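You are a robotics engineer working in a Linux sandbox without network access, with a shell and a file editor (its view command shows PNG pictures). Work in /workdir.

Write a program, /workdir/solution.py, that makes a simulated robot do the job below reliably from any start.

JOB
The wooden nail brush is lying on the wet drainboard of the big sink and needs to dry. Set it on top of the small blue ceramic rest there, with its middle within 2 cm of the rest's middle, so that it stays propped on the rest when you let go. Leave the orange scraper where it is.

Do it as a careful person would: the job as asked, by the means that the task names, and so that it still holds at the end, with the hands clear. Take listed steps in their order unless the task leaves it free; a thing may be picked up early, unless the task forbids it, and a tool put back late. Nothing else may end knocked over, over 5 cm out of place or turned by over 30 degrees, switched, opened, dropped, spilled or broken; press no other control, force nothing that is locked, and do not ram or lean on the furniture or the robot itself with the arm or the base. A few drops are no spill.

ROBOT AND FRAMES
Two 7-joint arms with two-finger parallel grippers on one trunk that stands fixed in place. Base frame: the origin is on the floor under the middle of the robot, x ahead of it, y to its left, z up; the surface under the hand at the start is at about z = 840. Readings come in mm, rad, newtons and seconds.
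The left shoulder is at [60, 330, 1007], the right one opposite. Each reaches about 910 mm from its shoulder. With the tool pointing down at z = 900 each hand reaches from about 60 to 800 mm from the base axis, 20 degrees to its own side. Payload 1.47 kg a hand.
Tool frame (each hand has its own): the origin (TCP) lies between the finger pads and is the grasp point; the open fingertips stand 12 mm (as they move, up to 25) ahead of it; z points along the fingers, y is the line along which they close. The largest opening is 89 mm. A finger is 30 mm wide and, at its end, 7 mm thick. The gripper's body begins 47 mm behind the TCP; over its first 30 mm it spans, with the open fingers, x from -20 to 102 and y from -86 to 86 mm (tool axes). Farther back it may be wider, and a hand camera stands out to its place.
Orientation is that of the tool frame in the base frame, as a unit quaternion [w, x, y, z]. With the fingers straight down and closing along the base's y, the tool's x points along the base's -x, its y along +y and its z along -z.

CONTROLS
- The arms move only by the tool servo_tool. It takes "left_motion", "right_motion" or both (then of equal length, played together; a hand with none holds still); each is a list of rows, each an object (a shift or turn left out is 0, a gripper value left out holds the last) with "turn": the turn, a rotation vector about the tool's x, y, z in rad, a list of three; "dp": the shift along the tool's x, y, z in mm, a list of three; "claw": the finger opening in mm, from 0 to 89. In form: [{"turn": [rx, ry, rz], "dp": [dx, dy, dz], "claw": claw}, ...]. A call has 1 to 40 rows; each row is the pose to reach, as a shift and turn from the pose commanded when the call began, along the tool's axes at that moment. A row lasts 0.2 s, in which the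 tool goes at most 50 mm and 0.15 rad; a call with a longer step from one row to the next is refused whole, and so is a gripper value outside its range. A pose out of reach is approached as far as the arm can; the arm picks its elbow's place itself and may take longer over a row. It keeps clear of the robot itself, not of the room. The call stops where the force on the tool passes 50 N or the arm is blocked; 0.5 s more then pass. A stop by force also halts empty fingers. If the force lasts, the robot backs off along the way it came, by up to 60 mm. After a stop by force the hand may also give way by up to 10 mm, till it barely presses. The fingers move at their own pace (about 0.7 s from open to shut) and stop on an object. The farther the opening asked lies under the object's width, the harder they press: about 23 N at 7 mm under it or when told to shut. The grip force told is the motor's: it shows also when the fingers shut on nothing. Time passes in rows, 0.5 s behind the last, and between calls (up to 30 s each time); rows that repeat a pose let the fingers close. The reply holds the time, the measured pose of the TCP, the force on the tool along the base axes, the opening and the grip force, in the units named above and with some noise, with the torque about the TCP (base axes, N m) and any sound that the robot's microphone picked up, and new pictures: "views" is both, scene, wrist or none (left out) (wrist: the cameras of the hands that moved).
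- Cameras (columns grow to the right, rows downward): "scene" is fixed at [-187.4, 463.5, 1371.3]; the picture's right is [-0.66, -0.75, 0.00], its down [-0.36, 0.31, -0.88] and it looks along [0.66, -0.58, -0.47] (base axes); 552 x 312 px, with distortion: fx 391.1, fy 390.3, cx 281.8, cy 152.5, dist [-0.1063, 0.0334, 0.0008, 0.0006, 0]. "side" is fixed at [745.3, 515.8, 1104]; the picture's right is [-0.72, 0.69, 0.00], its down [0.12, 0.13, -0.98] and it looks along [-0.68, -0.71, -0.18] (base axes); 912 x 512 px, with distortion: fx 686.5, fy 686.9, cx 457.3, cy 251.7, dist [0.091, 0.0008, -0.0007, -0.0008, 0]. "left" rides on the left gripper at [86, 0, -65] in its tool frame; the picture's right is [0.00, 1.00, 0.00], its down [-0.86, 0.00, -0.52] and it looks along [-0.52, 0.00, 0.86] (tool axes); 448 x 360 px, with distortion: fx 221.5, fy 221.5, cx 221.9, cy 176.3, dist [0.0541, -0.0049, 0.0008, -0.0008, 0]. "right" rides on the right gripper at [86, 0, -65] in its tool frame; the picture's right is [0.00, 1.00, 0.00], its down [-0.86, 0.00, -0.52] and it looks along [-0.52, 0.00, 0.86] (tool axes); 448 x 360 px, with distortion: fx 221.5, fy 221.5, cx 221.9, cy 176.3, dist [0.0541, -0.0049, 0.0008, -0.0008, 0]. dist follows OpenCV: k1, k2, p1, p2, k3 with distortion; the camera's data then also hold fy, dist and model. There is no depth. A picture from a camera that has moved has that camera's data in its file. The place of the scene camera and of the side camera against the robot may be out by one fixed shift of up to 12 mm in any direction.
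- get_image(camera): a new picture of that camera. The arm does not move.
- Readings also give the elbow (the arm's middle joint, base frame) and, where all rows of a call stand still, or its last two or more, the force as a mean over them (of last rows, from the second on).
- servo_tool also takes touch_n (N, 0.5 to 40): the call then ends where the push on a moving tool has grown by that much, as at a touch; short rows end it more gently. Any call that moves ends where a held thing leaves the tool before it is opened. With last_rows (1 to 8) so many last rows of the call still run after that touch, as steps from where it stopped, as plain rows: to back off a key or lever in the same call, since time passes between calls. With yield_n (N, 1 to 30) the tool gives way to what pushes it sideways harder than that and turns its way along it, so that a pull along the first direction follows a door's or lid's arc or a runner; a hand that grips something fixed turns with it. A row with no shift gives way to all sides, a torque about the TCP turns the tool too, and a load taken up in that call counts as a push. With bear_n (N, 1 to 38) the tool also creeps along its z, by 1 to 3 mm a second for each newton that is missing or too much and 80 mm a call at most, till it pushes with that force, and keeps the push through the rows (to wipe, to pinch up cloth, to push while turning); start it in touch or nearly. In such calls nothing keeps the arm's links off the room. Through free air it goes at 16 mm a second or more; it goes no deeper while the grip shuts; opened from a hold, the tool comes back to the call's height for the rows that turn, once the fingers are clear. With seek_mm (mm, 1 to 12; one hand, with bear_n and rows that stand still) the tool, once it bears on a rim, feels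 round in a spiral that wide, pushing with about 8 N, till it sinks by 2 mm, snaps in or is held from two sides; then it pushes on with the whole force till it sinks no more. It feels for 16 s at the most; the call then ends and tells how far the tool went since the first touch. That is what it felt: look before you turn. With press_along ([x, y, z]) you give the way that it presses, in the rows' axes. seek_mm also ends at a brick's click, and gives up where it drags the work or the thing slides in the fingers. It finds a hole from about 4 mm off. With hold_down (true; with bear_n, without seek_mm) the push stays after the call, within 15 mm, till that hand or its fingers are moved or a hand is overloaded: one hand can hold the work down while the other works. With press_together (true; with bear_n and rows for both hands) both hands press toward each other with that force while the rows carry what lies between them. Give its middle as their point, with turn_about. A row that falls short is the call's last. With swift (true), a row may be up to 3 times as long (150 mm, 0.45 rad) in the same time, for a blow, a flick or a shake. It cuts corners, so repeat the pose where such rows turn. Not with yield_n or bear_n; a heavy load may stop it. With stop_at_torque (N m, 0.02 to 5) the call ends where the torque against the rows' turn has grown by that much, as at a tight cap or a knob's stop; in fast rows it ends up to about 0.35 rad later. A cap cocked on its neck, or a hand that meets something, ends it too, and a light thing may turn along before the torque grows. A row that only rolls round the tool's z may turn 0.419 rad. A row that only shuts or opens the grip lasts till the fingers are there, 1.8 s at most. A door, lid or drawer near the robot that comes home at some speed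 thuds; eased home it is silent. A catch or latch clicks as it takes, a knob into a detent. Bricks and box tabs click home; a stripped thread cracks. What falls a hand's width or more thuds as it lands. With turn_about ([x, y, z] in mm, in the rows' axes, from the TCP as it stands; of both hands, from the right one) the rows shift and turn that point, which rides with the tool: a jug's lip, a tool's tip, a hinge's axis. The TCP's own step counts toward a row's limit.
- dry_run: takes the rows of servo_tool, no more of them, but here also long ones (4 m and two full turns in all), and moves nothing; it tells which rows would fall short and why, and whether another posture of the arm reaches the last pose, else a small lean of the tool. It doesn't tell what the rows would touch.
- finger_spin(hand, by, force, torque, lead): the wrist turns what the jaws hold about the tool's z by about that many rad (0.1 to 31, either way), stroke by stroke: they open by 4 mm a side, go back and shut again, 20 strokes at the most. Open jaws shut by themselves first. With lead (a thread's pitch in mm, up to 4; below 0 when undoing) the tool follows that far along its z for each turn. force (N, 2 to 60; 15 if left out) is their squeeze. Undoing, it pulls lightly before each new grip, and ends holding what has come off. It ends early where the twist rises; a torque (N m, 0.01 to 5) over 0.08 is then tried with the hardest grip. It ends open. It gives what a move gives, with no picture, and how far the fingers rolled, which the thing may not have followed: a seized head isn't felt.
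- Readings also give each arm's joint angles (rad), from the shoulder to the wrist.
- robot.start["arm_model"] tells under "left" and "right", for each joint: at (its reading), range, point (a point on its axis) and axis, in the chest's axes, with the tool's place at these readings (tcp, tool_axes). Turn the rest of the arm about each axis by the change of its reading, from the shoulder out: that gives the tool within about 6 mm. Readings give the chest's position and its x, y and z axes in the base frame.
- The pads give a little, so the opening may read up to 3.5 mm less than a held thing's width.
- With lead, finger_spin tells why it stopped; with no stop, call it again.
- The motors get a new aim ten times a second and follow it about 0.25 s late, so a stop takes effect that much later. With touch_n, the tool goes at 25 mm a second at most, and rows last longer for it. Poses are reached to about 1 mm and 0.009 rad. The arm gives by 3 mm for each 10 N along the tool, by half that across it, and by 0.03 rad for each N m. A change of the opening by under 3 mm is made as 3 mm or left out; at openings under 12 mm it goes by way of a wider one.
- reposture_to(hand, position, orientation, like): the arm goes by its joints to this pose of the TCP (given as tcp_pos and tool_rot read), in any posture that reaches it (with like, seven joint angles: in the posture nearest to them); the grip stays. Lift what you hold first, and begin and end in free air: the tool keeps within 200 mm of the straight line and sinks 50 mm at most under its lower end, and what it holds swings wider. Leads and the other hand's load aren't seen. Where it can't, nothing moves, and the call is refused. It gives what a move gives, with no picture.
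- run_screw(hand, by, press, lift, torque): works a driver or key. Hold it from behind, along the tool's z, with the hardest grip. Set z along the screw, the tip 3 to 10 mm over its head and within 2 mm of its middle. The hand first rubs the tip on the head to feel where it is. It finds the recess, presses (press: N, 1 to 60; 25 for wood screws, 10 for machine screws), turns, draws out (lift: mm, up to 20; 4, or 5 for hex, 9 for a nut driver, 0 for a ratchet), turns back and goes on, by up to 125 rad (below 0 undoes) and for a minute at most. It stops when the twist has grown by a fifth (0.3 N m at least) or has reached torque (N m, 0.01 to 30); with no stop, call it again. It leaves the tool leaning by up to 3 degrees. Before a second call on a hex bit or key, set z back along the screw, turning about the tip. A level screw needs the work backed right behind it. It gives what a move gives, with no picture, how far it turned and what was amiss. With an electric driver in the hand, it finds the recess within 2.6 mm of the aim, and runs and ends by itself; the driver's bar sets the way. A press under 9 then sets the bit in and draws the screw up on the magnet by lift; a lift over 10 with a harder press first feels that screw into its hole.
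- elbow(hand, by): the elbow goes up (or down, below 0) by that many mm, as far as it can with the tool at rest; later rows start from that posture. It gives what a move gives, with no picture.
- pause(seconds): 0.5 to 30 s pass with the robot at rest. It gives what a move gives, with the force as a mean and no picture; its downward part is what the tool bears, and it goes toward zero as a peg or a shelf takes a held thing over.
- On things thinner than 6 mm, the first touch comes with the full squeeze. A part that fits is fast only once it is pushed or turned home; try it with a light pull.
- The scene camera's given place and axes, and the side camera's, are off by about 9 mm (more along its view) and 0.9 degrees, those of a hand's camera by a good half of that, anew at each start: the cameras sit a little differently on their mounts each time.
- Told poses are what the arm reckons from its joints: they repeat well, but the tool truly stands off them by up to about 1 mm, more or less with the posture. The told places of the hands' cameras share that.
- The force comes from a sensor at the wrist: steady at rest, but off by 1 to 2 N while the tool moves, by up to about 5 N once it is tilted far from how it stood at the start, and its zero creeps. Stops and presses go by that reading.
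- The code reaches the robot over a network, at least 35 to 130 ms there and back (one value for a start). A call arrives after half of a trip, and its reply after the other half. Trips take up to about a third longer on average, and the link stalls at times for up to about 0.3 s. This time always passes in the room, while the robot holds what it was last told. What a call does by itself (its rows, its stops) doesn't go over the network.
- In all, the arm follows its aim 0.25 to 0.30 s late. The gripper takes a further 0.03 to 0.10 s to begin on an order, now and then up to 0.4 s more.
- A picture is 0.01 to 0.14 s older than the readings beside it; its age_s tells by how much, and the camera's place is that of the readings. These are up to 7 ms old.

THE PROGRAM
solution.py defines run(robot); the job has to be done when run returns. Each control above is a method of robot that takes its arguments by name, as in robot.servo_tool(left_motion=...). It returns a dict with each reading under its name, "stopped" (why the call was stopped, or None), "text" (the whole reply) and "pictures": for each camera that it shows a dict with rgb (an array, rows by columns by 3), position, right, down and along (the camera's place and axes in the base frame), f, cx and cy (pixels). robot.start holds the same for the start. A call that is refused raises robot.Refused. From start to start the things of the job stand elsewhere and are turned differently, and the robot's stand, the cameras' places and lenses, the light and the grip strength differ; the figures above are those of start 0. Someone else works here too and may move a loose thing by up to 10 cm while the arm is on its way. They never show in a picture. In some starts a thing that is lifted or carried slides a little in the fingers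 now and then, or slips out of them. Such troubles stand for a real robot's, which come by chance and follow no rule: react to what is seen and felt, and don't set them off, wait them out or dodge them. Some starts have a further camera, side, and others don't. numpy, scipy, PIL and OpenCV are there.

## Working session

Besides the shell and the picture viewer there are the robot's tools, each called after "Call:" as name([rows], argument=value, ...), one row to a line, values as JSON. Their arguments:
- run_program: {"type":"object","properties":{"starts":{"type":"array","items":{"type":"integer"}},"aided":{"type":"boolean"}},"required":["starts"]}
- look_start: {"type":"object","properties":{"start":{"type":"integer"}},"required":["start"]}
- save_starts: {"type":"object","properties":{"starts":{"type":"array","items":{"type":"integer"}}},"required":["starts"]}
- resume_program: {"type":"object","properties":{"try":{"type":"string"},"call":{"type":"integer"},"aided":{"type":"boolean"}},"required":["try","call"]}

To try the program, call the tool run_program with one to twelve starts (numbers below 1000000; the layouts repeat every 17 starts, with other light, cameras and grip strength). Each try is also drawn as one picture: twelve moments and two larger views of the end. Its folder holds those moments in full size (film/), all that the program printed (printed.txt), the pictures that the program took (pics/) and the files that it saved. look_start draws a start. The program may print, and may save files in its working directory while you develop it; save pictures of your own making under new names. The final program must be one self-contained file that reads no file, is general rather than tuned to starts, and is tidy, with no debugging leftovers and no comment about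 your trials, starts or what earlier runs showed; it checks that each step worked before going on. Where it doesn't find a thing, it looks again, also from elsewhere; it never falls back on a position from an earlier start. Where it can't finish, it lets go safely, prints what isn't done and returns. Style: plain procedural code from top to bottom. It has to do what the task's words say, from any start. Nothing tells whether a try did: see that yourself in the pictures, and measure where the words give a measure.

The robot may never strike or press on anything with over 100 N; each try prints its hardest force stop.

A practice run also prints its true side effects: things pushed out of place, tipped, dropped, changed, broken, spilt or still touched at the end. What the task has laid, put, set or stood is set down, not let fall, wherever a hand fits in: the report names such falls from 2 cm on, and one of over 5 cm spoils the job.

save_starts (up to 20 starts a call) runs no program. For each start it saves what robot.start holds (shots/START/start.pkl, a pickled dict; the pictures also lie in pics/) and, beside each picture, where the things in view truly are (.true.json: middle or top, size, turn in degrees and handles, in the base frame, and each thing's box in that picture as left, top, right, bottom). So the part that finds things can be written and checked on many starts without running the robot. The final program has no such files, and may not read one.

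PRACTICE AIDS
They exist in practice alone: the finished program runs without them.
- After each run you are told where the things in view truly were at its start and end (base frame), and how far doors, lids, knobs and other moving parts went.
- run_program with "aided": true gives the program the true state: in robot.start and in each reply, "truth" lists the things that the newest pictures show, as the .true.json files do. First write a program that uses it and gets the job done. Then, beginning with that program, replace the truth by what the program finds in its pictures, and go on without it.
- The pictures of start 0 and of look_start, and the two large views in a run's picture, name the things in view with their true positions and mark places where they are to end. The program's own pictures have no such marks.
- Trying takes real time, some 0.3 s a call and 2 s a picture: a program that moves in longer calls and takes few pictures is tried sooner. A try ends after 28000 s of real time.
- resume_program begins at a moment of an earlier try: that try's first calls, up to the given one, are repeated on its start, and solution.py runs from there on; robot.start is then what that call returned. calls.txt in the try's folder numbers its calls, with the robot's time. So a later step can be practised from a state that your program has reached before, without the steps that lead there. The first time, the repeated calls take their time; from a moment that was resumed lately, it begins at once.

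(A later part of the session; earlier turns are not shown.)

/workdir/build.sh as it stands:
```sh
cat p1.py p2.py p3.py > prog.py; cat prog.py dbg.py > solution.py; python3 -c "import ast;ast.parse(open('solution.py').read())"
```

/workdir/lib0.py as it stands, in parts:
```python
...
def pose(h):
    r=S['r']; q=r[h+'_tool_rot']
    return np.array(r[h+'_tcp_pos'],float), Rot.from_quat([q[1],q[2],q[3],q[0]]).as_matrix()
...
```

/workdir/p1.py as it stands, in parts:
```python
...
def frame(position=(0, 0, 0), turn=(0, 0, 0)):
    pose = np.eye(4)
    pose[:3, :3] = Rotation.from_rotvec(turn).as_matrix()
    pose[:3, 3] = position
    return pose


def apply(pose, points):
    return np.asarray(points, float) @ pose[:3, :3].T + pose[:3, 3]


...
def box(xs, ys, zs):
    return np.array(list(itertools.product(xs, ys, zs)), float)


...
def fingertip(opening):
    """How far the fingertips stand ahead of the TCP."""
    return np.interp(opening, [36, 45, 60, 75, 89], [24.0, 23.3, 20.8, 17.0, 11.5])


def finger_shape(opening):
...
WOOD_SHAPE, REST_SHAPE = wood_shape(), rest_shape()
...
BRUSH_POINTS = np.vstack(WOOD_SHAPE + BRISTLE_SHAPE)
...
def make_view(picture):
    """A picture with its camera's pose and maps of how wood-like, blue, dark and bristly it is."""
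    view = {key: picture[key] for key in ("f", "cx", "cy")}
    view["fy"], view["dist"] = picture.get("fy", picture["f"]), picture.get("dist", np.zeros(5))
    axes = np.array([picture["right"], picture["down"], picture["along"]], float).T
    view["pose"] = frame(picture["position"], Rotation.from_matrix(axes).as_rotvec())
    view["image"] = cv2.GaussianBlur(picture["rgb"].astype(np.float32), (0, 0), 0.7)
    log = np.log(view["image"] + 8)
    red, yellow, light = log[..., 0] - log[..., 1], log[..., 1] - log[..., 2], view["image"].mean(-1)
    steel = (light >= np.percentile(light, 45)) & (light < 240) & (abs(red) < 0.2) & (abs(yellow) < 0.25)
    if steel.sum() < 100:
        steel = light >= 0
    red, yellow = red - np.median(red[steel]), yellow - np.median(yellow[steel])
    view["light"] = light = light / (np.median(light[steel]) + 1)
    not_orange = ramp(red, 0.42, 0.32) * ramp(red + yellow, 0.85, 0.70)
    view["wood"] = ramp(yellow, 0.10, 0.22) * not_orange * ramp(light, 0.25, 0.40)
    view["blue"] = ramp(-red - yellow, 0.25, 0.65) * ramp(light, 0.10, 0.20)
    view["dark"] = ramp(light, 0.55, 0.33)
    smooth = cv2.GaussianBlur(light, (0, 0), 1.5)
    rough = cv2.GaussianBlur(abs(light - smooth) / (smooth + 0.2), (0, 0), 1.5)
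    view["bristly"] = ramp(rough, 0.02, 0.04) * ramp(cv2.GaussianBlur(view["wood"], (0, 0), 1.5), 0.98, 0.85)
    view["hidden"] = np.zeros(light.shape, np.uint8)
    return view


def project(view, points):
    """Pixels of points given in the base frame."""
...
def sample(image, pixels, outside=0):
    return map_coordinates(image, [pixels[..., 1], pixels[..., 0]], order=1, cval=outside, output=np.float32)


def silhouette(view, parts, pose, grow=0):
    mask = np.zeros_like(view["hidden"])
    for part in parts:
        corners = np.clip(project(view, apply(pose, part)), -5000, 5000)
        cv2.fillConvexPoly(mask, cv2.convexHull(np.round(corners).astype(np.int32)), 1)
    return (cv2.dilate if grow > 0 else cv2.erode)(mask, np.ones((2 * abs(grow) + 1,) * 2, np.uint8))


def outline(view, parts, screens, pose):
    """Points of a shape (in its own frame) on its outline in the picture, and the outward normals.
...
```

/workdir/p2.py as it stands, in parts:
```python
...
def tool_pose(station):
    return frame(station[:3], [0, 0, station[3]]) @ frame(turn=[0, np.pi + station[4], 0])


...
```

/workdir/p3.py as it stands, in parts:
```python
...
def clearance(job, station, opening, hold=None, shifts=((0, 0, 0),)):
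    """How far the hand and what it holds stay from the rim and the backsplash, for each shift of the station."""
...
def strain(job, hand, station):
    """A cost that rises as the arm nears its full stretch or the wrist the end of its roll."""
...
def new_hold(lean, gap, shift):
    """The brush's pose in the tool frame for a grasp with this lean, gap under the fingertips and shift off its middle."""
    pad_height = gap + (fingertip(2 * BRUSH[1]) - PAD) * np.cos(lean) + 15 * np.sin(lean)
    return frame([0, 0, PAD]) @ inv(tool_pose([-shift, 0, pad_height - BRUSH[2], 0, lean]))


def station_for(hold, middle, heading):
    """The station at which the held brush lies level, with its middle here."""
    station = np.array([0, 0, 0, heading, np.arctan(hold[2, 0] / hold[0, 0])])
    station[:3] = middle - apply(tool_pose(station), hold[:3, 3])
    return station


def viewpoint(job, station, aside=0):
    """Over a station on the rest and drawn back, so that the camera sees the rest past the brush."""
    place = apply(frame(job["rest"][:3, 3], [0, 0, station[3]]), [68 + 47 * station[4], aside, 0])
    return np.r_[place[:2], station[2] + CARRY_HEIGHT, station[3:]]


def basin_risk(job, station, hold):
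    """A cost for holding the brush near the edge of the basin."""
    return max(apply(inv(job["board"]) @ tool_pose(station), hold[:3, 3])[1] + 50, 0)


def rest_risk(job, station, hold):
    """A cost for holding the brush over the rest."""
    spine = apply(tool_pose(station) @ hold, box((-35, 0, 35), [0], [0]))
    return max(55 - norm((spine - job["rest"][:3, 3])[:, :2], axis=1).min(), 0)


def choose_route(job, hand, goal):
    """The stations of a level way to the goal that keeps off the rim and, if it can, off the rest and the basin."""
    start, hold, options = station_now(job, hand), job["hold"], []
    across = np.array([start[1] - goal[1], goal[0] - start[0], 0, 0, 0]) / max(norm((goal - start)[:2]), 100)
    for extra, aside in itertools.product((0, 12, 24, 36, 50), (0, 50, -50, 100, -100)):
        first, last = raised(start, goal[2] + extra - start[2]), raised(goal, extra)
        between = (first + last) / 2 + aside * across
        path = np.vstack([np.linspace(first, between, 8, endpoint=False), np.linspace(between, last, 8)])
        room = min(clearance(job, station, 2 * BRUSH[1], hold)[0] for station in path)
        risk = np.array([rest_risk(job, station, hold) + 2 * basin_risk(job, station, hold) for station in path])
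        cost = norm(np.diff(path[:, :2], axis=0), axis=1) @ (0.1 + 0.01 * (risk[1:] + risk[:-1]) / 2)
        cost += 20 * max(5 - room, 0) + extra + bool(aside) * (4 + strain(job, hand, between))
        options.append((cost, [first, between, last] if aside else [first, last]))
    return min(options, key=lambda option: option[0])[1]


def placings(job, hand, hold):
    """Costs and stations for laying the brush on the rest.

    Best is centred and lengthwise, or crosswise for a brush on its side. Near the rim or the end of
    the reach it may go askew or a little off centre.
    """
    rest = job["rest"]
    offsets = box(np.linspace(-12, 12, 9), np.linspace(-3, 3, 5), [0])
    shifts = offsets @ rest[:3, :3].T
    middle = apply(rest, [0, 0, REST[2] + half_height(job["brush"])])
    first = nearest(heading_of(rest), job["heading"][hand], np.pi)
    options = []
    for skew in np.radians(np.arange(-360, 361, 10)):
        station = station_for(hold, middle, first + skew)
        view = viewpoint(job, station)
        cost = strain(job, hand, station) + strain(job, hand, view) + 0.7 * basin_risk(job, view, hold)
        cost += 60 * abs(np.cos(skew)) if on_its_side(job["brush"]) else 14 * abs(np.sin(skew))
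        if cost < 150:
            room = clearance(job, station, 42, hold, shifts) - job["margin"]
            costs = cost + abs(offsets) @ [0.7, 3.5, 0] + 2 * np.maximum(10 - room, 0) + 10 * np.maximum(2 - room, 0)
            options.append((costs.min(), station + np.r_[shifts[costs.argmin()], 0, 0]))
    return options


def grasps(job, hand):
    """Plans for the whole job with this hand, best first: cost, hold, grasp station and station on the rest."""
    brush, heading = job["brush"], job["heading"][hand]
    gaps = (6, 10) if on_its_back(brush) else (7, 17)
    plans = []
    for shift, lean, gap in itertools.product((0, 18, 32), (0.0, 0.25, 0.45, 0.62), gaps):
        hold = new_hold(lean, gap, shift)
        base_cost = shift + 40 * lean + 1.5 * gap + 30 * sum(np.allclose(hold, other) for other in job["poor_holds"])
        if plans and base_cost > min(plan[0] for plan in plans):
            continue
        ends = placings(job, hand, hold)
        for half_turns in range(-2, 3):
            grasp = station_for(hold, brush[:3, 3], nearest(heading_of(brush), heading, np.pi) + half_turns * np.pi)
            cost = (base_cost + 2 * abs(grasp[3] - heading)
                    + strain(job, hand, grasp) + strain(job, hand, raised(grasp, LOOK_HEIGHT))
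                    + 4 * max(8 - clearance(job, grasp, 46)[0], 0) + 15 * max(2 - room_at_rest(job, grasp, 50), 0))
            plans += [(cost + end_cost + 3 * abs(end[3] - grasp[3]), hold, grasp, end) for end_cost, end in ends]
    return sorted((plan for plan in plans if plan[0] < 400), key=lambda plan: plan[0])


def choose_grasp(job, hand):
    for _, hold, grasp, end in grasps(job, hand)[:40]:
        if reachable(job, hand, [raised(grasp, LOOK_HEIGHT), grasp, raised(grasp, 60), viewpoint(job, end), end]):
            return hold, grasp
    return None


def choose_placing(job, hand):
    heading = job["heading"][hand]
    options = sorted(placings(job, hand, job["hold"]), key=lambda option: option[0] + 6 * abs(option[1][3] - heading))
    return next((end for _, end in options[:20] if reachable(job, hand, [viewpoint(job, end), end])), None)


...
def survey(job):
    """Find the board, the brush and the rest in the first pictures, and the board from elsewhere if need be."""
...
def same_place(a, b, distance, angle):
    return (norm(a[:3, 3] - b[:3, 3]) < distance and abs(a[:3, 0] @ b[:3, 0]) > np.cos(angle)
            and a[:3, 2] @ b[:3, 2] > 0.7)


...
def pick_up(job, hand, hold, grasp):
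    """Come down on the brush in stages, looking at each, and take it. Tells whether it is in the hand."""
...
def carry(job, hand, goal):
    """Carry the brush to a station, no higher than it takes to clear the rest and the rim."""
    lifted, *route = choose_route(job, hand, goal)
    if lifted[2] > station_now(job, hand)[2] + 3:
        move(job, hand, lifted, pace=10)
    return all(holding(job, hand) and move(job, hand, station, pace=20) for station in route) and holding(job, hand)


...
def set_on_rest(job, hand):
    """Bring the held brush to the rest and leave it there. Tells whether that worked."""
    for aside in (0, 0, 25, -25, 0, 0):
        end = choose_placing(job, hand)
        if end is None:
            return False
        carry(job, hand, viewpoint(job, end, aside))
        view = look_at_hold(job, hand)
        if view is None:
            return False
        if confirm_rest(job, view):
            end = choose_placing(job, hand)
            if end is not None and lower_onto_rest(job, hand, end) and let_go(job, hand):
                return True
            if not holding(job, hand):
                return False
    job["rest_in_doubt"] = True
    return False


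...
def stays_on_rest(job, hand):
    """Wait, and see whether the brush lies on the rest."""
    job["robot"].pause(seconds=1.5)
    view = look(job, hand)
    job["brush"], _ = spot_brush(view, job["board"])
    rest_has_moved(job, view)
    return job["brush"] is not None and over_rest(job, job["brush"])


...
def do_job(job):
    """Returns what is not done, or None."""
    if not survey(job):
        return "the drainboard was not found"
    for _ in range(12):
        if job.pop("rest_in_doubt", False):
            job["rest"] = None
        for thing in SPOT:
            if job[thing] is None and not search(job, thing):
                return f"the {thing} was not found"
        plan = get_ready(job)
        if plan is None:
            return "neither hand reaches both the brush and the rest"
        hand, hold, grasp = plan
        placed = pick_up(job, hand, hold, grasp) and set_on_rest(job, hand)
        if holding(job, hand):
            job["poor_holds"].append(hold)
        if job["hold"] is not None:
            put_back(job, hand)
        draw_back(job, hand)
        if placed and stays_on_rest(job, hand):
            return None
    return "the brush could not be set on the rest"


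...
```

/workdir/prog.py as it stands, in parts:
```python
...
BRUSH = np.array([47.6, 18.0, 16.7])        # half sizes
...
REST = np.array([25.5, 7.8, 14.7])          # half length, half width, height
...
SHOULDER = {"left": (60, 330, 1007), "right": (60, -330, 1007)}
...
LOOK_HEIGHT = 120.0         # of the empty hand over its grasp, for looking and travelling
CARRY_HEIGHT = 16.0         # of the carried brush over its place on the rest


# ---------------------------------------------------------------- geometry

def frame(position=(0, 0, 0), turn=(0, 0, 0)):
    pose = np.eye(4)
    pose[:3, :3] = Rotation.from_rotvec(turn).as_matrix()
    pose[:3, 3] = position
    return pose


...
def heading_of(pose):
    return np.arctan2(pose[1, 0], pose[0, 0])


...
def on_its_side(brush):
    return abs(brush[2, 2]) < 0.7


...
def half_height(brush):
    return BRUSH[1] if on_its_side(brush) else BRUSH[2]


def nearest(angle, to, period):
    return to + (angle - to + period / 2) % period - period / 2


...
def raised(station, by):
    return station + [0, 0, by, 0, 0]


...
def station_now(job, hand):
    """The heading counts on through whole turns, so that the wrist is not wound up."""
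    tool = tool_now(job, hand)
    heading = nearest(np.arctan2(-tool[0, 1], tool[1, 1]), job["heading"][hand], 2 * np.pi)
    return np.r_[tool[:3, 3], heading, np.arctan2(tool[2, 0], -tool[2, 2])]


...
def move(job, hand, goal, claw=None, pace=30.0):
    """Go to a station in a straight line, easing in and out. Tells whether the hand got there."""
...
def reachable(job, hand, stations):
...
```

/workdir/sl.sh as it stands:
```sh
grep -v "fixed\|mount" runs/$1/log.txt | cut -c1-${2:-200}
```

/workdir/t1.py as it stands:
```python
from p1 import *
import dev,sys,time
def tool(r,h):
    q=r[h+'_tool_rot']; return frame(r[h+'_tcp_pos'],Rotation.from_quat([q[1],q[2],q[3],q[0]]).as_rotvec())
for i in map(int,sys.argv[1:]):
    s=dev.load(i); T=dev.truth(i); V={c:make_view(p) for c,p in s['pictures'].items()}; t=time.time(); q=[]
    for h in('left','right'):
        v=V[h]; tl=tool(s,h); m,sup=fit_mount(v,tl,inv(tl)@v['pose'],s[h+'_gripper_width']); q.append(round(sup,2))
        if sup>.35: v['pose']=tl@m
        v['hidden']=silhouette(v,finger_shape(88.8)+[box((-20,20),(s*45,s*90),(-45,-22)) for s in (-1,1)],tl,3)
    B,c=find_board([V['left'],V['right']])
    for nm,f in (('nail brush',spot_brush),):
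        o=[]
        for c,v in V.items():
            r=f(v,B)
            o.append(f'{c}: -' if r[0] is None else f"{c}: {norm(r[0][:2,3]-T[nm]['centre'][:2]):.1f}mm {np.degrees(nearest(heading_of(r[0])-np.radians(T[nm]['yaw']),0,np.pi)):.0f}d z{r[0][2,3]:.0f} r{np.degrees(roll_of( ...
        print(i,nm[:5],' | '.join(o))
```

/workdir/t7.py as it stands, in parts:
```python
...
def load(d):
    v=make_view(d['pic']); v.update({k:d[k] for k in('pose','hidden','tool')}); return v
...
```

```bash
cd /workdir && sed -i 's/not_orange \* ramp(light, 0.25, 0.40)/not_orange * ramp(light, 0.10, 0.20)/' p1.py && python3 t1.py 0 1 2 3 4 5 6 7 8 9 10 11 12 13 14 15 16 2>&1 | cut -c1-150; python3 t4.py 010_start0 011_start16 | cut -c1-100; sh sl.sh 021_start32 | head -30
cat > t9.py <<'E'
exec(open('p1.py').read()+open('p2.py').read()+open('p3.py').read())
import pickle
S=pickle.load(open('shots/0/start.pkl','rb')); pic=S['pictures']['right']; v=make_view(pic)
w,x,y,z=S['right_tool_rot']; tool=frame(S['right_tcp_pos'],Rotation.from_quat([x,y,z,w]).as_rotvec()); mount=inv(tool)@v['pose']
print([round(pickle.load(open(f'shots/{i}/start.pkl','rb'))['pictures']['right']['f']) for i in range(17)])
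for f in (200,250):
  v['f']=v['fy']=f
  for lean in (0,.25,.62):
    for gap in (7,):
      hold=new_hold(lean,gap,0); row=[]
      for back,aside in ((68,0),(62,25),(55,40),(45,50),(30,55),(15,60),(0,62),(0,72)):
        worst=1
        for skew in np.radians([0,45,90,135]):
            rest=frame([0,0,840],[0,0,skew]); end=station_for(hold,np.array([0,0,840+31.4]),0)
            st=np.r_[back+47*lean*back/68,aside,end[2]+16,0,lean]; T=tool_pose(st); v['pose']=T@mount
            kn=[box((-18,18),s*(18+np.array([-2,25])),fingertip(36)-np.array([36,60])) for s in(-1,1)]
            v['hidden']=silhouette(v,finger_shape(36)+kn,T,2)|silhouette(v,[BRUSH_POINTS],T@hold,1)
            pts,n=outline(v,REST_SHAPE,(),rest); px=project(v,apply(rest,pts))
            worst=min(worst,(sample(v['hidden'],px+2*n,outside=1)==0).mean())
        row.append(f'{back},{aside}:{worst:.2f}')
      print(f,lean,*row)
E
python3 t9.py
```

```text
0 nail  scene: 18.4mm -3d z857 r0 q0.96 | right: 1.1mm -1d z848 r-0 q0.86 | left: - | side: 8.4mm -1d z857 r1 q1.05
1 nail  scene: 12.3mm 0d z858 r-0 q0.98 | right: 2.7mm 0d z858 r0 q0.96 | left: 3.1mm -1d z860 r-0 q0.58 | side: 8.5mm -0d z855 r-3 q0.97
2 nail  scene: 13.9mm -6d z859 r2 q0.93 | right: 2.7mm 1d z859 r0 q0.93 | left: 1.5mm -1d z857 r-0 q0.96 | side: 14.8mm -5d z862 r-1 q0.98
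3 nail  scene: 6.3mm -1d z859 r0 q0.99 | right: 2.4mm 0d z856 r-0 q0.87 | left: 5.8mm -2d z858 r-0 q0.97 | side: 12.6mm 3d z853 r5 q0.59
4 nail  scene: 10.9mm 1d z856 r1 q0.98 | right: 3.1mm 0d z857 r0 q0.76 | left: - | side: 3.7mm 2d z860 r-0 q0.95
5 nail  scene: 18.9mm 4d z858 r0 q0.88 | right: - | left: 4.1mm -0d z860 r-2 q0.76 | side: 28.2mm 4d z862 r-179 q0.86
6 nail  scene: 29.3mm -1d z850 r3 q0.85 | right: 1.9mm 2d z853 r-2 q0.62 | left: 2.7mm 1d z854 r-0 q0.80 | side: 7.2mm -2d z861 r-0 q0.99
7 nail  scene: - | right: 6.7mm 0d z856 r-0 q0.97 | left: 7.2mm -1d z858 r-0 q0.90 | side: 3.8mm 3d z861 r3 q0.93
8 nail  scene: 12.0mm -5d z854 r-0 q0.95 | right: 6.1mm 1d z860 r-0 q0.61 | left: 4.0mm -2d z858 r0 q0.88 | side: 16.3mm -1d z861 r3 q0.80
9 nail  scene: 7.1mm 3d z854 r0 q0.75 | right: 7.4mm 1d z862 r-0 q0.95 | left: - | side: 5.3mm -12d z857 r1 q1.02
10 nail  scene: 1.7mm -1d z852 r-1 q0.93 | right: 3.8mm -0d z857 r-0 q0.94 | left: 3.1mm -1d z857 r0 q0.98 | side: 12.5mm -0d z861 r1 q0.94
11 nail  scene: 25.4mm 1d z854 r-3 q0.96 | right: 0.6mm 1d z856 r0 q0.97 | left: 5.3mm -1d z853 r1 q0.98 | side: 12.4mm 1d z861 r1 q0.99
12 nail  scene: 5.5mm -1d z853 r3 q0.89 | right: 2.5mm 2d z858 r-0 q0.97 | left: 2.1mm -0d z849 r0 q0.91 | side: 15.1mm -3d z864 r-4 q0.96
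13 nail  scene: 6.4mm 4d z855 r1 q0.92 | right: 5.0mm -1d z865 r180 q0.47 | left: 3.8mm -1d z856 r-1 q0.93 | side: 5.0mm -6d z859 r-0 q0.89
14 nail  scene: 14.2mm -1d z854 r0 q0.79 | right: 0.6mm 1d z857 r-1 q0.83 | left: 2.8mm 3d z853 r-1 q0.83 | side: 30.1mm -2d z858 r-1 q0.96
15 nail  scene: 27.2mm -3d z860 r-1 q0.90 | right: 1.5mm -1d z857 r-0 q0.93 | left: 1.2mm -2d z856 r-0 q0.96 | side: 9.1mm 0d z859 r1 q0.98
16 nail  scene: 11.4mm -1d z856 r-0 q0.94 | right: 16.9mm 4d z875 r1 q0.94 | left: 5.9mm -2d z857 r-0 q1.00 | side: 13.6mm -2d z860 r-1 q0.94
010_start0 0 err [-0.1 -1.3  0.1] dyaw 0.1 zax [ 0.   -0.97  0.23] q 0.87 true tilt 77 0.8s
010_start0 1 err [-0.6 -1.   1.1] dyaw -0.1 zax [ 0.   -0.97  0.23] q 0.83 true tilt 77 0.9s
010_start0 2 err [-2.8 -0.5  4. ] dyaw -0.1 zax [ 0.01 -0.99  0.17] q 0.82 true tilt 77 1.0s
010_start0 3 err [-0.8 -1.   0.6] dyaw -0.1 zax [ 0.   -0.97  0.23] q 0.84 true tilt 77 0.9s
010_start0 4 err [-0.  -1.1 -0.3] dyaw 0.2 zax [ 0.   -0.98  0.19] q 1.03 true tilt 77 0.9s
010_start0 5 err [-0.1 -1.2 -0.1] dyaw -0.1 zax [-0.   -0.97  0.23] q 0.78 true tilt 77 0.9s
010_start0 6 err [ 0.9 -0.9 -2.5] dyaw 0.7 zax [ 0.01 -0.99  0.14] q 0.82 true tilt 77 0.9s
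010_start0 7 err [-0.8 -0.7 -0.4] dyaw -0.0 zax [ 0.   -0.97  0.23] q 0.81 true tilt 77 0.9s
010_start0 8 err [-0.7 -0.6  0.1] dyaw -0.7 zax [-0.02 -0.98  0.21] q 0.63 true tilt 77 1.0s
010_start0 9 err [ -1.8 -20.4  11.2] dyaw -16.0 zax [-0.31  0.08  0.95] q 0.69 true tilt 77 1.0s
010_start0 10 err [-0.5 -1.  -0.3] dyaw 0.2 zax [ 0.   -0.98  0.19] q 1.04 true tilt 77 0.9s
010_start0 11 err [-0.3 -1.3 -0.2] dyaw 0.2 zax [ 0.   -0.99  0.17] q 1.04 true tilt 77 0.9s
010_start0 12 err [-0.1 -1.4  1. ] dyaw 0.3 zax [ 0.01 -0.98  0.2 ] q 0.83 true tilt 77 0.8s
010_start0 13 None true tilt 77 0.0s
010_start0 14 err [ 2.  -1.4  3.3] dyaw 0.6 zax [ 0.01 -0.99  0.14] q 0.92 true tilt 77 1.0s
011_start16 0 err [ 0.1 -0.5  0.9] dyaw -0.3 zax [-0.01  0.01 -1.  ] q 0.99 true tilt 180 0.9s
011_start16 1 err [0.5 0.1 0.4] dyaw -0.4 zax [-0.01 -0.   -1.  ] q 0.93 true tilt 180 1.0s
011_start16 2 err [-4.3  0.4  0.7] dyaw 0.1 zax [ 0.1   0.08 -0.99] q 0.72 true tilt 180 1.0s
011_start16 3 err [-1.4 -0.1  0.3] dyaw -0.4 zax [ 0.01  0.02 -1.  ] q 0.96 true tilt 180 1.0s
011_start16 4 err [ 0.2 -0.2  1.2] dyaw -0.4 zax [-0.  0. -1.] q 1.01 true tilt 180 1.1s
011_start16 5 err [ 0.7  0.1 -2.7] dyaw -2.1 zax [-0.01 -0.01 -1.  ] q 0.79 true tilt 180 1.1s
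011_start16 6 err [ 1.3 -0.6 -2.4] dyaw -1.1 zax [ 0.01  0.02 -1.  ] q 0.97 true tilt 180 1.0s
011_start16 7 err [0.4 0.4 0.4] dyaw -0.3 zax [-0.01 -0.01 -1.  ] q 0.95 true tilt 180 1.1s
011_start16 8 None true tilt 180 1.1s
011_start16 9 err [  0.4   1.2 -12.8] dyaw -0.2 zax [-0.01  0.01  1.  ] q 0.72 true tilt 180 1.0s
011_start16 10 err [ 1.  -0.5 -3.4] dyaw -1.7 zax [-0.   -0.02 -1.  ] q 0.92 true tilt 180 1.1s
011_start16 11 err [ 0.9 -0.8  0.5] dyaw -0.6 zax [ 0.01  0.01 -1.  ] q 0.93 true tilt 180 1.1s
011_start16 12 err [-0.1 -0.7  0.2] dyaw -0.6 zax [ 0.01 -0.   -1.  ] q 0.80 true tilt 180 1.0s
011_start16 13 err [-5.   2.1  1.1] dyaw -8.5 zax [ 0.06 -0.01 -1.  ] q 0.76 true tilt 180 1.0s
011_start16 14 err [11.2 20.2 -6.9] dyaw 9.9 zax [-0.06 -0.1   0.99] q 0.60 true tilt 180 1.1s
    board [235.5 218.5] 0.3 0.4
    spot_brush hand None q0.00
    spot_brush hand None q0.00
    spot_rest hand None q0.00
    spot_rest hand [819.9 -93.5 840. ] h64.8 roll0.0 pitch-0.0 ERR [0.9 0.5 0.3] -0.2 truetilt 0 q0.81
    board [236.5 221. ] 0.3 0.5
    spot_brush hand [348.  -94.4 850.5] h0.0 roll-0.0 pitch-2.8 ERR [-2.   0.6 -6.5] 0.0 truetilt 0 q0.45
    spot_rest hand None q0.00
[11.5] get_ready ('right', array([343.37, -97.82, 877.85,   2.84,   0.62]), array([-4.6,  0. , 19.5]))
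    spot_brush hand [347.8 -94.4 851.2] h0.1 roll0.3 pitch-0.2 ERR [-2.2  0.6 -5.8] 0.1 truetilt 0 q0.97
    spot_rest hand None q0.00
Things are not where they were, or the way to the brush is blocked; planning anew.
[19.4] pick_up False
[21.6] get_ready ('right', array([340.29, -94.43, 869.76,   3.14,   0.62]), array([-4.6,  0. , 19.5]))
    spot_brush hand [348.  -94.7 851.6] h0.1 roll-0.5 pitch-0.4 ERR [-2.   0.3 -5.4] 0.1 truetilt 0 q0.97
    spot_rest hand None q0.00
    spot_brush hand None q0.00
    spot_rest hand None q0.00
Things are not where they were, or the way to the brush is blocked; planning anew.
[27.8] pick_up False
    spot_brush hand None q0.00
    spot_brush hand [322.5 -20.9 856.4] h-3.4 roll0.1 pitch-0.1 ERR [-0.5  0.1 -0.6] -0.4 truetilt 0 q0.77
[33.2] search True
[33.2] get_ready ('right', array([316.83, -20.59, 874.86,   3.08,   0.45]), array([-2.9,  0. , 19.1]))
    spot_brush hand [321.7 -20.4 854.8] h-3.6 roll0.4 pitch-2.7 ERR [-1.3  0.6 -2.2] -0.6 truetilt 0 q0.91
    spot_rest hand None q0.00
    spot_brush hand [322.4 -20.8 855.9] h-3.5 roll-0.1 pitch0.0 ERR [-0.6  0.2 -1.1] -0.5 truetilt 0 q0.99
    spot_rest hand None q0.00
    spot_brush hand [322.4 -20.7 855.8] h-3.6 roll0.5 pitch0.1 ERR [-0.6  0.3 -1.2] -0.6 truetilt 0 q0.83
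    spot_rest hand None q0.00
[222, 222, 222, 222, 222, 222, 222, 222, 222, 222, 222, 222, 222, 222, 222, 222, 222]
200 0 68,0:1.00 62,25:1.00 55,40:1.00 45,50:1.00 30,55:1.00 15,60:1.00 0,62:0.94 0,72:1.00
200 0.25 68,0:1.00 62,25:1.00 55,40:1.00 45,50:1.00 30,55:0.99 15,60:0.97 0,62:0.82 0,72:1.00
200 0.62 68,0:1.00 62,25:0.94 55,40:0.90 45,50:0.95 30,55:0.95 15,60:0.80 0,62:0.59 0,72:0.69
250 0 68,0:0.88 62,25:1.00 55,40:1.00 45,50:1.00 30,55:1.00 15,60:1.00 0,62:0.97 0,72:1.00
250 0.25 68,0:1.00 62,25:1.00 55,40:1.00 45,50:1.00 30,55:1.00 15,60:0.98 0,62:0.82 0,72:1.00
250 0.62 68,0:1.00 62,25:0.95 55,40:0.90 45,50:0.96 30,55:0.97 15,60:0.81 0,62:0.61 0,72:0.70
```

```bash
cd /workdir && python3 - <<'E'
p1=open('p1.py').read(); p3=open('p3.py').read()
def rep(s,a,b):
    assert s.count(a)==1,(s.count(a),a)
    return s.replace(a,b)
def cut(s,a,b,new):
    i,j=s.index(a),s.index(b); assert i<j
    return s[:i]+new+s[j:]
p1=rep(p1,"    pose[:3, :3] = Rotation.from_rotvec(turn).as_matrix()\n","    pose[:3, :3] = cv2.Rodrigues(np.array(turn, float))[0]\n")
p1=rep(p1,'''on the rest

''','''on the rest
# Places of the TCP beside the rest, along and across the hand's heading, from which its camera sees past the brush.
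VIEW_OFFSETS = np.array([[68, 0], [55, 40], [55, -40], [30, 58], [30, -58], [0, 72], [0, -72]])

''') if False else p1
p1=rep(p1,"CARRY_HEIGHT = 16.0         # of the carried brush over its place on the rest\n",'''CARRY_HEIGHT = 16.0         # of the carried brush over its place on the rest
# Offsets from the rest, along and across the hand's heading, at which the camera sees it past the held brush.
VIEW_OFFSETS = ((68, 0), (55, 40), (55, -40), (30, 58), (30, -58), (0, 72), (0, -72))
''')
p3=cut(p3,"def viewpoint(job","def basin_risk","")
p3=cut(p3,"def choose_route","def placings",'''def choose_route(job, hand, goal):
    """The stations of a low, level way to the goal that keeps off the rim and, if it can, off the rest and the basin."""
    hold, start = job["hold"], station_now(job, hand)
    start[2] = goal[2]
    across = np.array([start[1] - goal[1], goal[0] - start[0], 0]) / max(norm((goal - start)[:2]), 100)
    wanted = min(6, *(clearance(job, station, 2 * BRUSH[1], hold)[0] for station in (start, goal))) - 1
    best_cost, best = np.inf, None
    for extra, aside, turned in itertools.product((0, 12, 24, 36, 50), (0, 50, -50, 100, -100), (0.5, 0, 1)):
        straight = aside == 0 and turned == 0.5
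        between = np.r_[(start + goal)[:3] / 2 + aside * across, (start + turned * (goal - start))[3:]]
        cost = 2 * extra + (0 if straight else 4 + strain(job, hand, between))
        if cost < best_cost:
            path = raised(np.vstack([np.linspace(start, between, 8, endpoint=False), np.linspace(between, goal, 9)]), extra)
            room = min(clearance(job, station, 2 * BRUSH[1], hold)[0] for station in path)
            risk = np.array([rest_risk(job, station, hold) + 2 * basin_risk(job, station, hold) for station in path])
            cost += 40 * max(wanted - room, 0)
            cost += norm(np.diff(path[:, :2], axis=0), axis=1) @ (0.1 + 0.005 * (risk[1:] + risk[:-1]))
            if cost < best_cost:
                best_cost, best = cost, path[::16 if straight else 8]
    return best


def viewpoints(job, hand, hold, end):
    """Costs and stations, best first, for looking at the rest before going to a station on it."""
    around = frame(job["rest"][:3, 3], [0, 0, end[3]])
    shifts = apply(around, [[along * (1 + 0.7 * end[4]), across, 0] for along, across in VIEW_OFFSETS]) - end[:3]
    shifts[:, 2] = CARRY_HEIGHT
    options = []
    for (_, across), shift, room in zip(VIEW_OFFSETS, shifts, clearance(job, end, 2 * BRUSH[1], hold, shifts)):
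        station = end + np.r_[shift, 0, 0]
        cost = (8 * max(10 - room, 0) + strain(job, hand, station) + 0.7 * basin_risk(job, station, hold)
                + 0.12 * abs(across) + 0.1 * norm(station[:2] - job["brush"][:2, 3]))
        options.append((cost, station))
    return sorted(options, key=lambda option: option[0])


''')
p3=cut(p3,"def placings","def grasps",'''def placings(job, hand, hold):
    """Costs and stations for laying the brush on the rest.

    Best is centred and lengthwise, or crosswise for a brush on its side. Near the rim or the end of
    the reach it may go askew or a little off centre.
    """
    rest = job["rest"]
    offsets = box(np.linspace(-12, 12, 9), np.linspace(-3, 3, 5), [0])
    shifts = offsets @ rest[:3, :3].T
    middle = apply(rest, [0, 0, REST[2] + half_height(job["brush"])])
    first = nearest(heading_of(rest), job["heading"][hand], np.pi)
    options = []
    for skew in np.radians(np.arange(-360, 361, 10)):
        station = station_for(hold, middle, first + skew)
        cost = strain(job, hand, station)
        cost += 60 * abs(np.cos(skew)) if on_its_side(job["brush"]) else 14 * abs(np.sin(skew))
        if cost < 150:
            cost += viewpoints(job, hand, hold, station)[0][0]
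            room = clearance(job, station, 42, hold, shifts) - job["margin"]
            costs = cost + abs(offsets) @ [0.7, 3.5, 0] + 2 * np.maximum(10 - room, 0) + 10 * np.maximum(2 - room, 0)
            options.append((costs.min(), station + np.r_[shifts[costs.argmin()], 0, 0]))
    return options


''')
p3=rep(p3,'''        if reachable(job, hand, [raised(grasp, LOOK_HEIGHT), grasp, raised(grasp, 60), viewpoint(job, end), end]):
''','''        _, viewpoint = viewpoints(job, hand, hold, end)[0]
        if reachable(job, hand, [raised(grasp, LOOK_HEIGHT), grasp, raised(grasp, 60), viewpoint, end]):
''')
p3=rep(p3,'''    return next((end for _, end in options[:20] if reachable(job, hand, [viewpoint(job, end), end])), None)
''','''    for _, end in options[:20]:
        if reachable(job, hand, [viewpoints(job, hand, job["hold"], end)[0][1], end]):
            return end
    return None
''')
p3=rep(p3,'''    return (norm(a[:3, 3] - b[:3, 3]) < distance and abs(a[:3, 0] @ b[:3, 0]) > np.cos(angle)
            and a[:3, 2] @ b[:3, 2] > 0.7)
''','''    return norm(a[:2, 3] - b[:2, 3]) < distance and abs(a[:3, 0] @ b[:3, 0]) > np.cos(angle)
''')
p3=rep(p3,'''    for aside in (0, 0, 25, -25, 0, 0):''','''    for rank in (0, 0, 1, 2, 0, 0):''')
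p3=rep(p3,'''        carry(job, hand, viewpoint(job, end, aside))
''','''        options = viewpoints(job, hand, job["hold"], end)
        options = [station for cost, station in options if cost < options[0][0] + 30]
        carry(job, hand, options[rank % len(options)])
''')
p3=rep(p3,'''    """Wait, and see whether the brush lies on the rest."""
''','''    """Lift the fingers clear, wait, and see whether the brush lies on the rest."""
    move(job, hand, raised(station_now(job, hand), 48), pace=6)
''')
p3=rep(p3,'''        placed = pick_up(job, hand, hold, grasp) and set_on_rest(job, hand)
''','''        done = pick_up(job, hand, hold, grasp) and set_on_rest(job, hand) and stays_on_rest(job, hand)
''')
p3=rep(p3,'''        if placed and stays_on_rest(job, hand):
''','''        if done:
''')
p3=rep(p3,"for _ in range(12):","for _ in range(15):")
open('p1.py','w').write(p1); open('p3.py','w').write(p3)
E
sh build.sh; sed -n '/^def grasps/,/^def choose_grasp/p' p3.py; cat > t10.py <<'E'
# offline planning on the true layouts
exec(open('prog.py').read())
import pickle,json,glob,time,sys
np.set_printoptions(suppress=True)
class R: pass
for s in map(int,sys.argv[1:]):
    S=pickle.load(open(f'shots/{s}/start.pkl','rb')); r=R(); r.start=S
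    job={"robot": r, "now": S, "heading": {"left": 0.0, "right": 0.0}, "mounts": {},"hand": None, "checked": set(), "hold": None, "poor_holds": [], "margin": 0.0}
    survey(job); t0=time.time()
    for hand in SHOULDER:
        P=grasps(job,hand)
        if not P: print(s,hand,'none'); continue
        c,hold,g,e=P[0]; v=viewpoints(job,hand,hold,e)[0]
        job2=dict(job,hold=hold,now=dict(S),heading={hand:g[3]}); T=tool_pose(g); q=Rotation.from_matrix(T[:3,:3]).as_quat()
        job2['now'][hand+'_tcp_pos']=g[:3]; job2['now'][hand+'_tool_rot']=q[[3,0,1,2]]
        job2['now'][hand+'_joint angles']=[0]*7
        rt=choose_route(job2,hand,v[1])
        print(s,hand,'cost %.0f'%c,'grasp',np.round(g[3:],2),'end',np.round(e[3],2),'off',np.round(apply(inv(job['rest']),(tool_pose(e)@hold)[:3,3])[:2]),'view',np.round(v[1][:2]-e[:2]),'vc %.0f'%v[0],'route',np.round(rt[:,:3]).tolist(),'%.1fs'%(time.time()-t0))
E
python3 t10.py $(seq 0 16)
```

```text
def grasps(job, hand):
    """Plans for the whole job with this hand, best first: cost, hold, grasp station and station on the rest."""
    brush, heading = job["brush"], job["heading"][hand]
    gaps = (6, 10) if on_its_back(brush) else (7, 17)
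    plans = []
    for shift, lean, gap in itertools.product((0, 18, 32), (0.0, 0.25, 0.45, 0.62), gaps):
        hold = new_hold(lean, gap, shift)
        base_cost = shift + 40 * lean + 1.5 * gap + 30 * sum(np.allclose(hold, other) for other in job["poor_holds"])
        if plans and base_cost > min(plan[0] for plan in plans):
            continue
        ends = placings(job, hand, hold)
        for half_turns in range(-2, 3):
            grasp = station_for(hold, brush[:3, 3], nearest(heading_of(brush), heading, np.pi) + half_turns * np.pi)
            cost = (base_cost + 2 * abs(grasp[3] - heading)
                    + strain(job, hand, grasp) + strain(job, hand, raised(grasp, LOOK_HEIGHT))
                    + 4 * max(8 - clearance(job, grasp, 46)[0], 0) + 15 * max(2 - room_at_rest(job, grasp, 50), 0))
            plans += [(cost + end_cost + 3 * abs(end[3] - grasp[3]), hold, grasp, end) for end_cost, end in ends]
    return sorted((plan for plan in plans if plan[0] < 400), key=lambda plan: plan[0])


def choose_grasp(job, hand):
0 left cost 29 grasp [-0.01 -0.  ] end -0.27 off [-0.  0.] view [ 65. -18.] vc 17 route [[333.0, -34.0, 902.0], [425.0, 113.0, 902.0]] 0.4s
0 right cost 29 grasp [-0.01 -0.  ] end -0.27 off [-0.  0.] view [ 65. -18.] vc 17 route [[333.0, -34.0, 902.0], [425.0, 113.0, 902.0]] 0.9s
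1 left cost 23 grasp [ 0. -0.] end -0.52 off [-0.  0.] view [ 59. -34.] vc 8 route [[563.0, 81.0, 902.0], [487.0, 111.0, 902.0]] 0.2s
1 right cost 29 grasp [ 0. -0.] end -0.7 off [-0.  0.] view [ 52. -44.] vc 9 route [[563.0, 81.0, 902.0], [480.0, 101.0, 902.0]] 0.6s
2 left cost 35 grasp [-0.02 -0.  ] end 1.47 off [0. 0.] view [-72.   7.] vc 20 route [[374.0, 78.0, 902.0], [481.0, 120.0, 902.0]] 0.5s
2 right cost 33 grasp [-0.02 -0.  ] end -1.67 off [0. 0.] view [ -7. -68.] vc 18 route [[374.0, 78.0, 902.0], [546.0, 45.0, 902.0]] 0.8s
3 left cost 53 grasp [-0.03 -0.  ] end 0.19 off [-9.  0.] view [68.  4.] vc 21 route [[504.0, 37.0, 902.0], [362.0, -118.0, 902.0]] 1.0s
3 right cost 53 grasp [-0.03 -0.  ] end 0.19 off [-9.  0.] view [68.  4.] vc 21 route [[504.0, 37.0, 902.0], [362.0, -118.0, 902.0]] 2.3s
4 left cost 27 grasp [ 3.14 -0.  ] end 3.44 off [0. 0.] view [-65. -20.] vc 10 route [[543.0, 8.0, 902.0], [582.0, 97.0, 902.0]] 0.3s
4 right cost 42 grasp [-3.14  0.25] end -2.85 off [0. 0.] view [-73. -22.] vc 9 route [[540.0, 8.0, 905.0], [571.0, 93.0, 905.0]] 0.5s
5 left cost 25 grasp [-3.15 -0.  ] end -3.16 off [0. 0.] view [-54.  41.] vc 8 route [[280.0, 229.0, 902.0], [252.0, 211.0, 902.0]] 0.2s
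5 right cost 22 grasp [-0. -0.] end -0.02 off [0. 0.] view [68. -1.] vc 11 route [[280.0, 229.0, 902.0], [374.0, 169.0, 902.0]] 0.4s
6 left cost 25 grasp [ 0.01 -0.  ] end 0.09 off [0. 0.] view [68.  6.] vc 14 route [[657.0, 184.0, 902.0], [520.0, 141.0, 902.0]] 0.2s
6 right cost 88 grasp [-3.13  0.62] end -3.05 off [0. 0.] view [ 1. 72.] vc 30 route [[650.0, 184.0, 906.0], [446.0, 206.0, 906.0]] 1.8s
7 left cost 39 grasp [ 0. -0.] end -0.01 off [ 0. -0.] view [31. 58.] vc 28 route [[524.0, 138.0, 902.0], [554.0, -73.0, 902.0]] 0.5s
7 right cost 49 grasp [ 0. -0.] end -0.01 off [ 0. -0.] view [68. -1.] vc 28 route [[524.0, 138.0, 902.0], [591.0, -132.0, 902.0]] 1.5s
8 left cost 40 grasp [-0.04 -0.  ] end 1.21 off [ 0. -0.] view [24. 64.] vc 25 route [[612.0, 34.0, 902.0], [381.0, 137.0, 902.0]] 0.8s
8 right cost 54 grasp [-0.04 -0.  ] end 0.51 off [ 0. -0.] view [59. 33.] vc 21 route [[612.0, 34.0, 902.0], [416.0, 107.0, 902.0]] 1.9s
9 left cost 68 grasp [3.16 0.45] end 2.5 off [0. 0.] view [47. 54.] vc 27 route [[646.0, -112.0, 906.0], [473.0, -86.0, 906.0]] 1.5s
9 right cost 33 grasp [ 0.02 -0.  ] end -0.46 off [0. 0.] view [ 61. -30.] vc 17 route [[652.0, -112.0, 902.0], [490.0, -175.0, 902.0]] 1.9s
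10 left cost 17 grasp [-0.01 -0.  ] end 0.3 off [ 0. -0.] view [65. 20.] vc 5 route [[423.0, 99.0, 902.0], [372.0, 81.0, 902.0]] 0.1s
10 right cost 17 grasp [-0.01 -0.  ] end 0.3 off [ 0. -0.] view [65. 20.] vc 5 route [[423.0, 99.0, 902.0], [372.0, 81.0, 902.0]] 0.3s
11 left cost 40 grasp [ 3.12 -0.  ] end 3.4 off [ 0. -0.] view [-66. -18.] vc 22 route [[340.0, 122.0, 902.0], [475.0, -57.0, 902.0]] 0.6s
11 right cost 40 grasp [-3.17 -0.  ] end -2.88 off [ 0. -0.] view [-66. -18.] vc 22 route [[340.0, 122.0, 902.0], [475.0, -57.0, 902.0]] 1.3s
12 left cost 68 grasp [0.03 0.25] end 0.09 off [0. 3.] view [-9. 68.] vc 21 route [[339.0, -3.0, 905.0], [379.0, -116.0, 905.0]] 1.4s
12 right cost 68 grasp [0.03 0.25] end 0.09 off [0. 3.] view [-9. 68.] vc 21 route [[339.0, -3.0, 905.0], [379.0, -116.0, 905.0]] 2.9s
13 left cost 32 grasp [ 3.12 -0.  ] end 2.96 off [0. 0.] view [-67.  12.] vc 14 route [[409.0, 16.0, 902.0], [528.0, -54.0, 902.0]] 0.4s
13 right cost 31 grasp [-3.16 -0.  ] end -3.32 off [0. 0.] view [-67.  12.] vc 14 route [[409.0, 16.0, 902.0], [528.0, -54.0, 902.0]] 0.8s
14 left cost 66 grasp [ 2.42 -0.  ] end 1.86 off [12.  0.] view [-22.  54.] vc 18 route [[538.0, 111.0, 902.0], [479.0, -62.0, 902.0]] 1.3s
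14 right cost 77 grasp [-3.87 -0.  ] end -4.43 off [12.  0.] view [-22.  54.] vc 18 route [[538.0, 111.0, 902.0], [479.0, -62.0, 902.0]] 2.8s
15 left none
15 right cost 91 grasp [-3.18  0.62] end -2.85 off [0. 0.] view [-86. -26.] vc 38 route [[343.0, -96.0, 906.0], [726.0, -125.0, 906.0]] 0.5s
16 left cost 29 grasp [-3.18 -0.  ] end -4.95 off [-0.  0.] view [16. 66.] vc 6 route [[422.0, 183.0, 902.0], [393.0, 127.0, 902.0]] 0.3s
16 right cost 30 grasp [-3.18 -0.  ] end -4.95 off [-0.  0.] view [16. 66.] vc 8 route [[422.0, 183.0, 902.0], [393.0, 127.0, 902.0]] 0.7s
```

```bash
cd /workdir && python3 - <<'E'
p3=open('p3.py').read()
def rep(s,a,b):
    assert s.count(a)==1,(s.count(a),a)
    return s.replace(a,b)
p3=rep(p3,'''            costs = cost + abs(offsets) @ [0.7, 3.5, 0] + 2 * np.maximum(10 - room, 0) + 10 * np.maximum(2 - room, 0)
''','''            costs = cost + offsets ** 2 @ [0.1, 1.2, 0] + 2 * np.maximum(10 - room, 0) + 10 * np.maximum(2 - room, 0)
''')
open('p3.py','w').write(p3)
t=open('t10.py').read().replace("'view',","'room',np.round(clearance(job,e,42,hold)),'skew',round(np.degrees(nearest(e[3]-heading_of(job['rest']),0,np.pi))),'view',")
open('t10.py','w').write(t)
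E
sh build.sh; python3 t10.py 3 7 9 12 14 15 | cut -c1-130
```

```text
3 left cost 53 grasp [-0.03 -0.  ] end 0.02 off [-6.  0.] room [9.] skew 80 view [69. -5.] vc 22 route [[504.0, 37.0, 902.0], [363
3 right cost 53 grasp [-0.03 -0.  ] end 0.02 off [-6.  0.] room [9.] skew 80 view [69. -5.] vc 22 route [[504.0, 37.0, 902.0], [36
7 left cost 39 grasp [ 0. -0.] end -0.01 off [ 0. -0.] room [45.] skew 0 view [31. 58.] vc 28 route [[524.0, 138.0, 902.0], [554.0
7 right cost 49 grasp [ 0. -0.] end -0.01 off [ 0. -0.] room [45.] skew 0 view [68. -1.] vc 28 route [[524.0, 138.0, 902.0], [591.
9 left cost 68 grasp [3.16 0.45] end 2.5 off [0. 0.] room [36.] skew 0 view [47. 54.] vc 27 route [[646.0, -112.0, 906.0], [473.0,
9 right cost 33 grasp [ 0.02 -0.  ] end -0.46 off [0. 0.] room [39.] skew 10 view [ 61. -30.] vc 17 route [[652.0, -112.0, 902.0],
12 left cost 69 grasp [0.03 0.25] end 0.09 off [0. 3.] room [2.] skew 0 view [-9. 68.] vc 21 route [[339.0, -3.0, 905.0], [379.0, 
12 right cost 69 grasp [0.03 0.25] end 0.09 off [0. 3.] room [2.] skew 0 view [-9. 68.] vc 21 route [[339.0, -3.0, 905.0], [379.0,
14 left cost 72 grasp [ 2.42 -0.  ] end 1.86 off [12.  0.] room [2.] skew 30 view [-22.  54.] vc 18 route [[538.0, 111.0, 902.0], 
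14 right cost 82 grasp [-0.73 -0.  ] end -0.76 off [ 9. -0.] room [3.] skew 60 view [48. 43.] vc 27 route [[538.0, 111.0, 902.0], 
15 left none
15 right cost 91 grasp [-3.18  0.62] end -2.85 off [0. 0.] room [17.] skew -50 view [-86. -26.] vc 38 route [[343.0, -96.0, 906.0]
```

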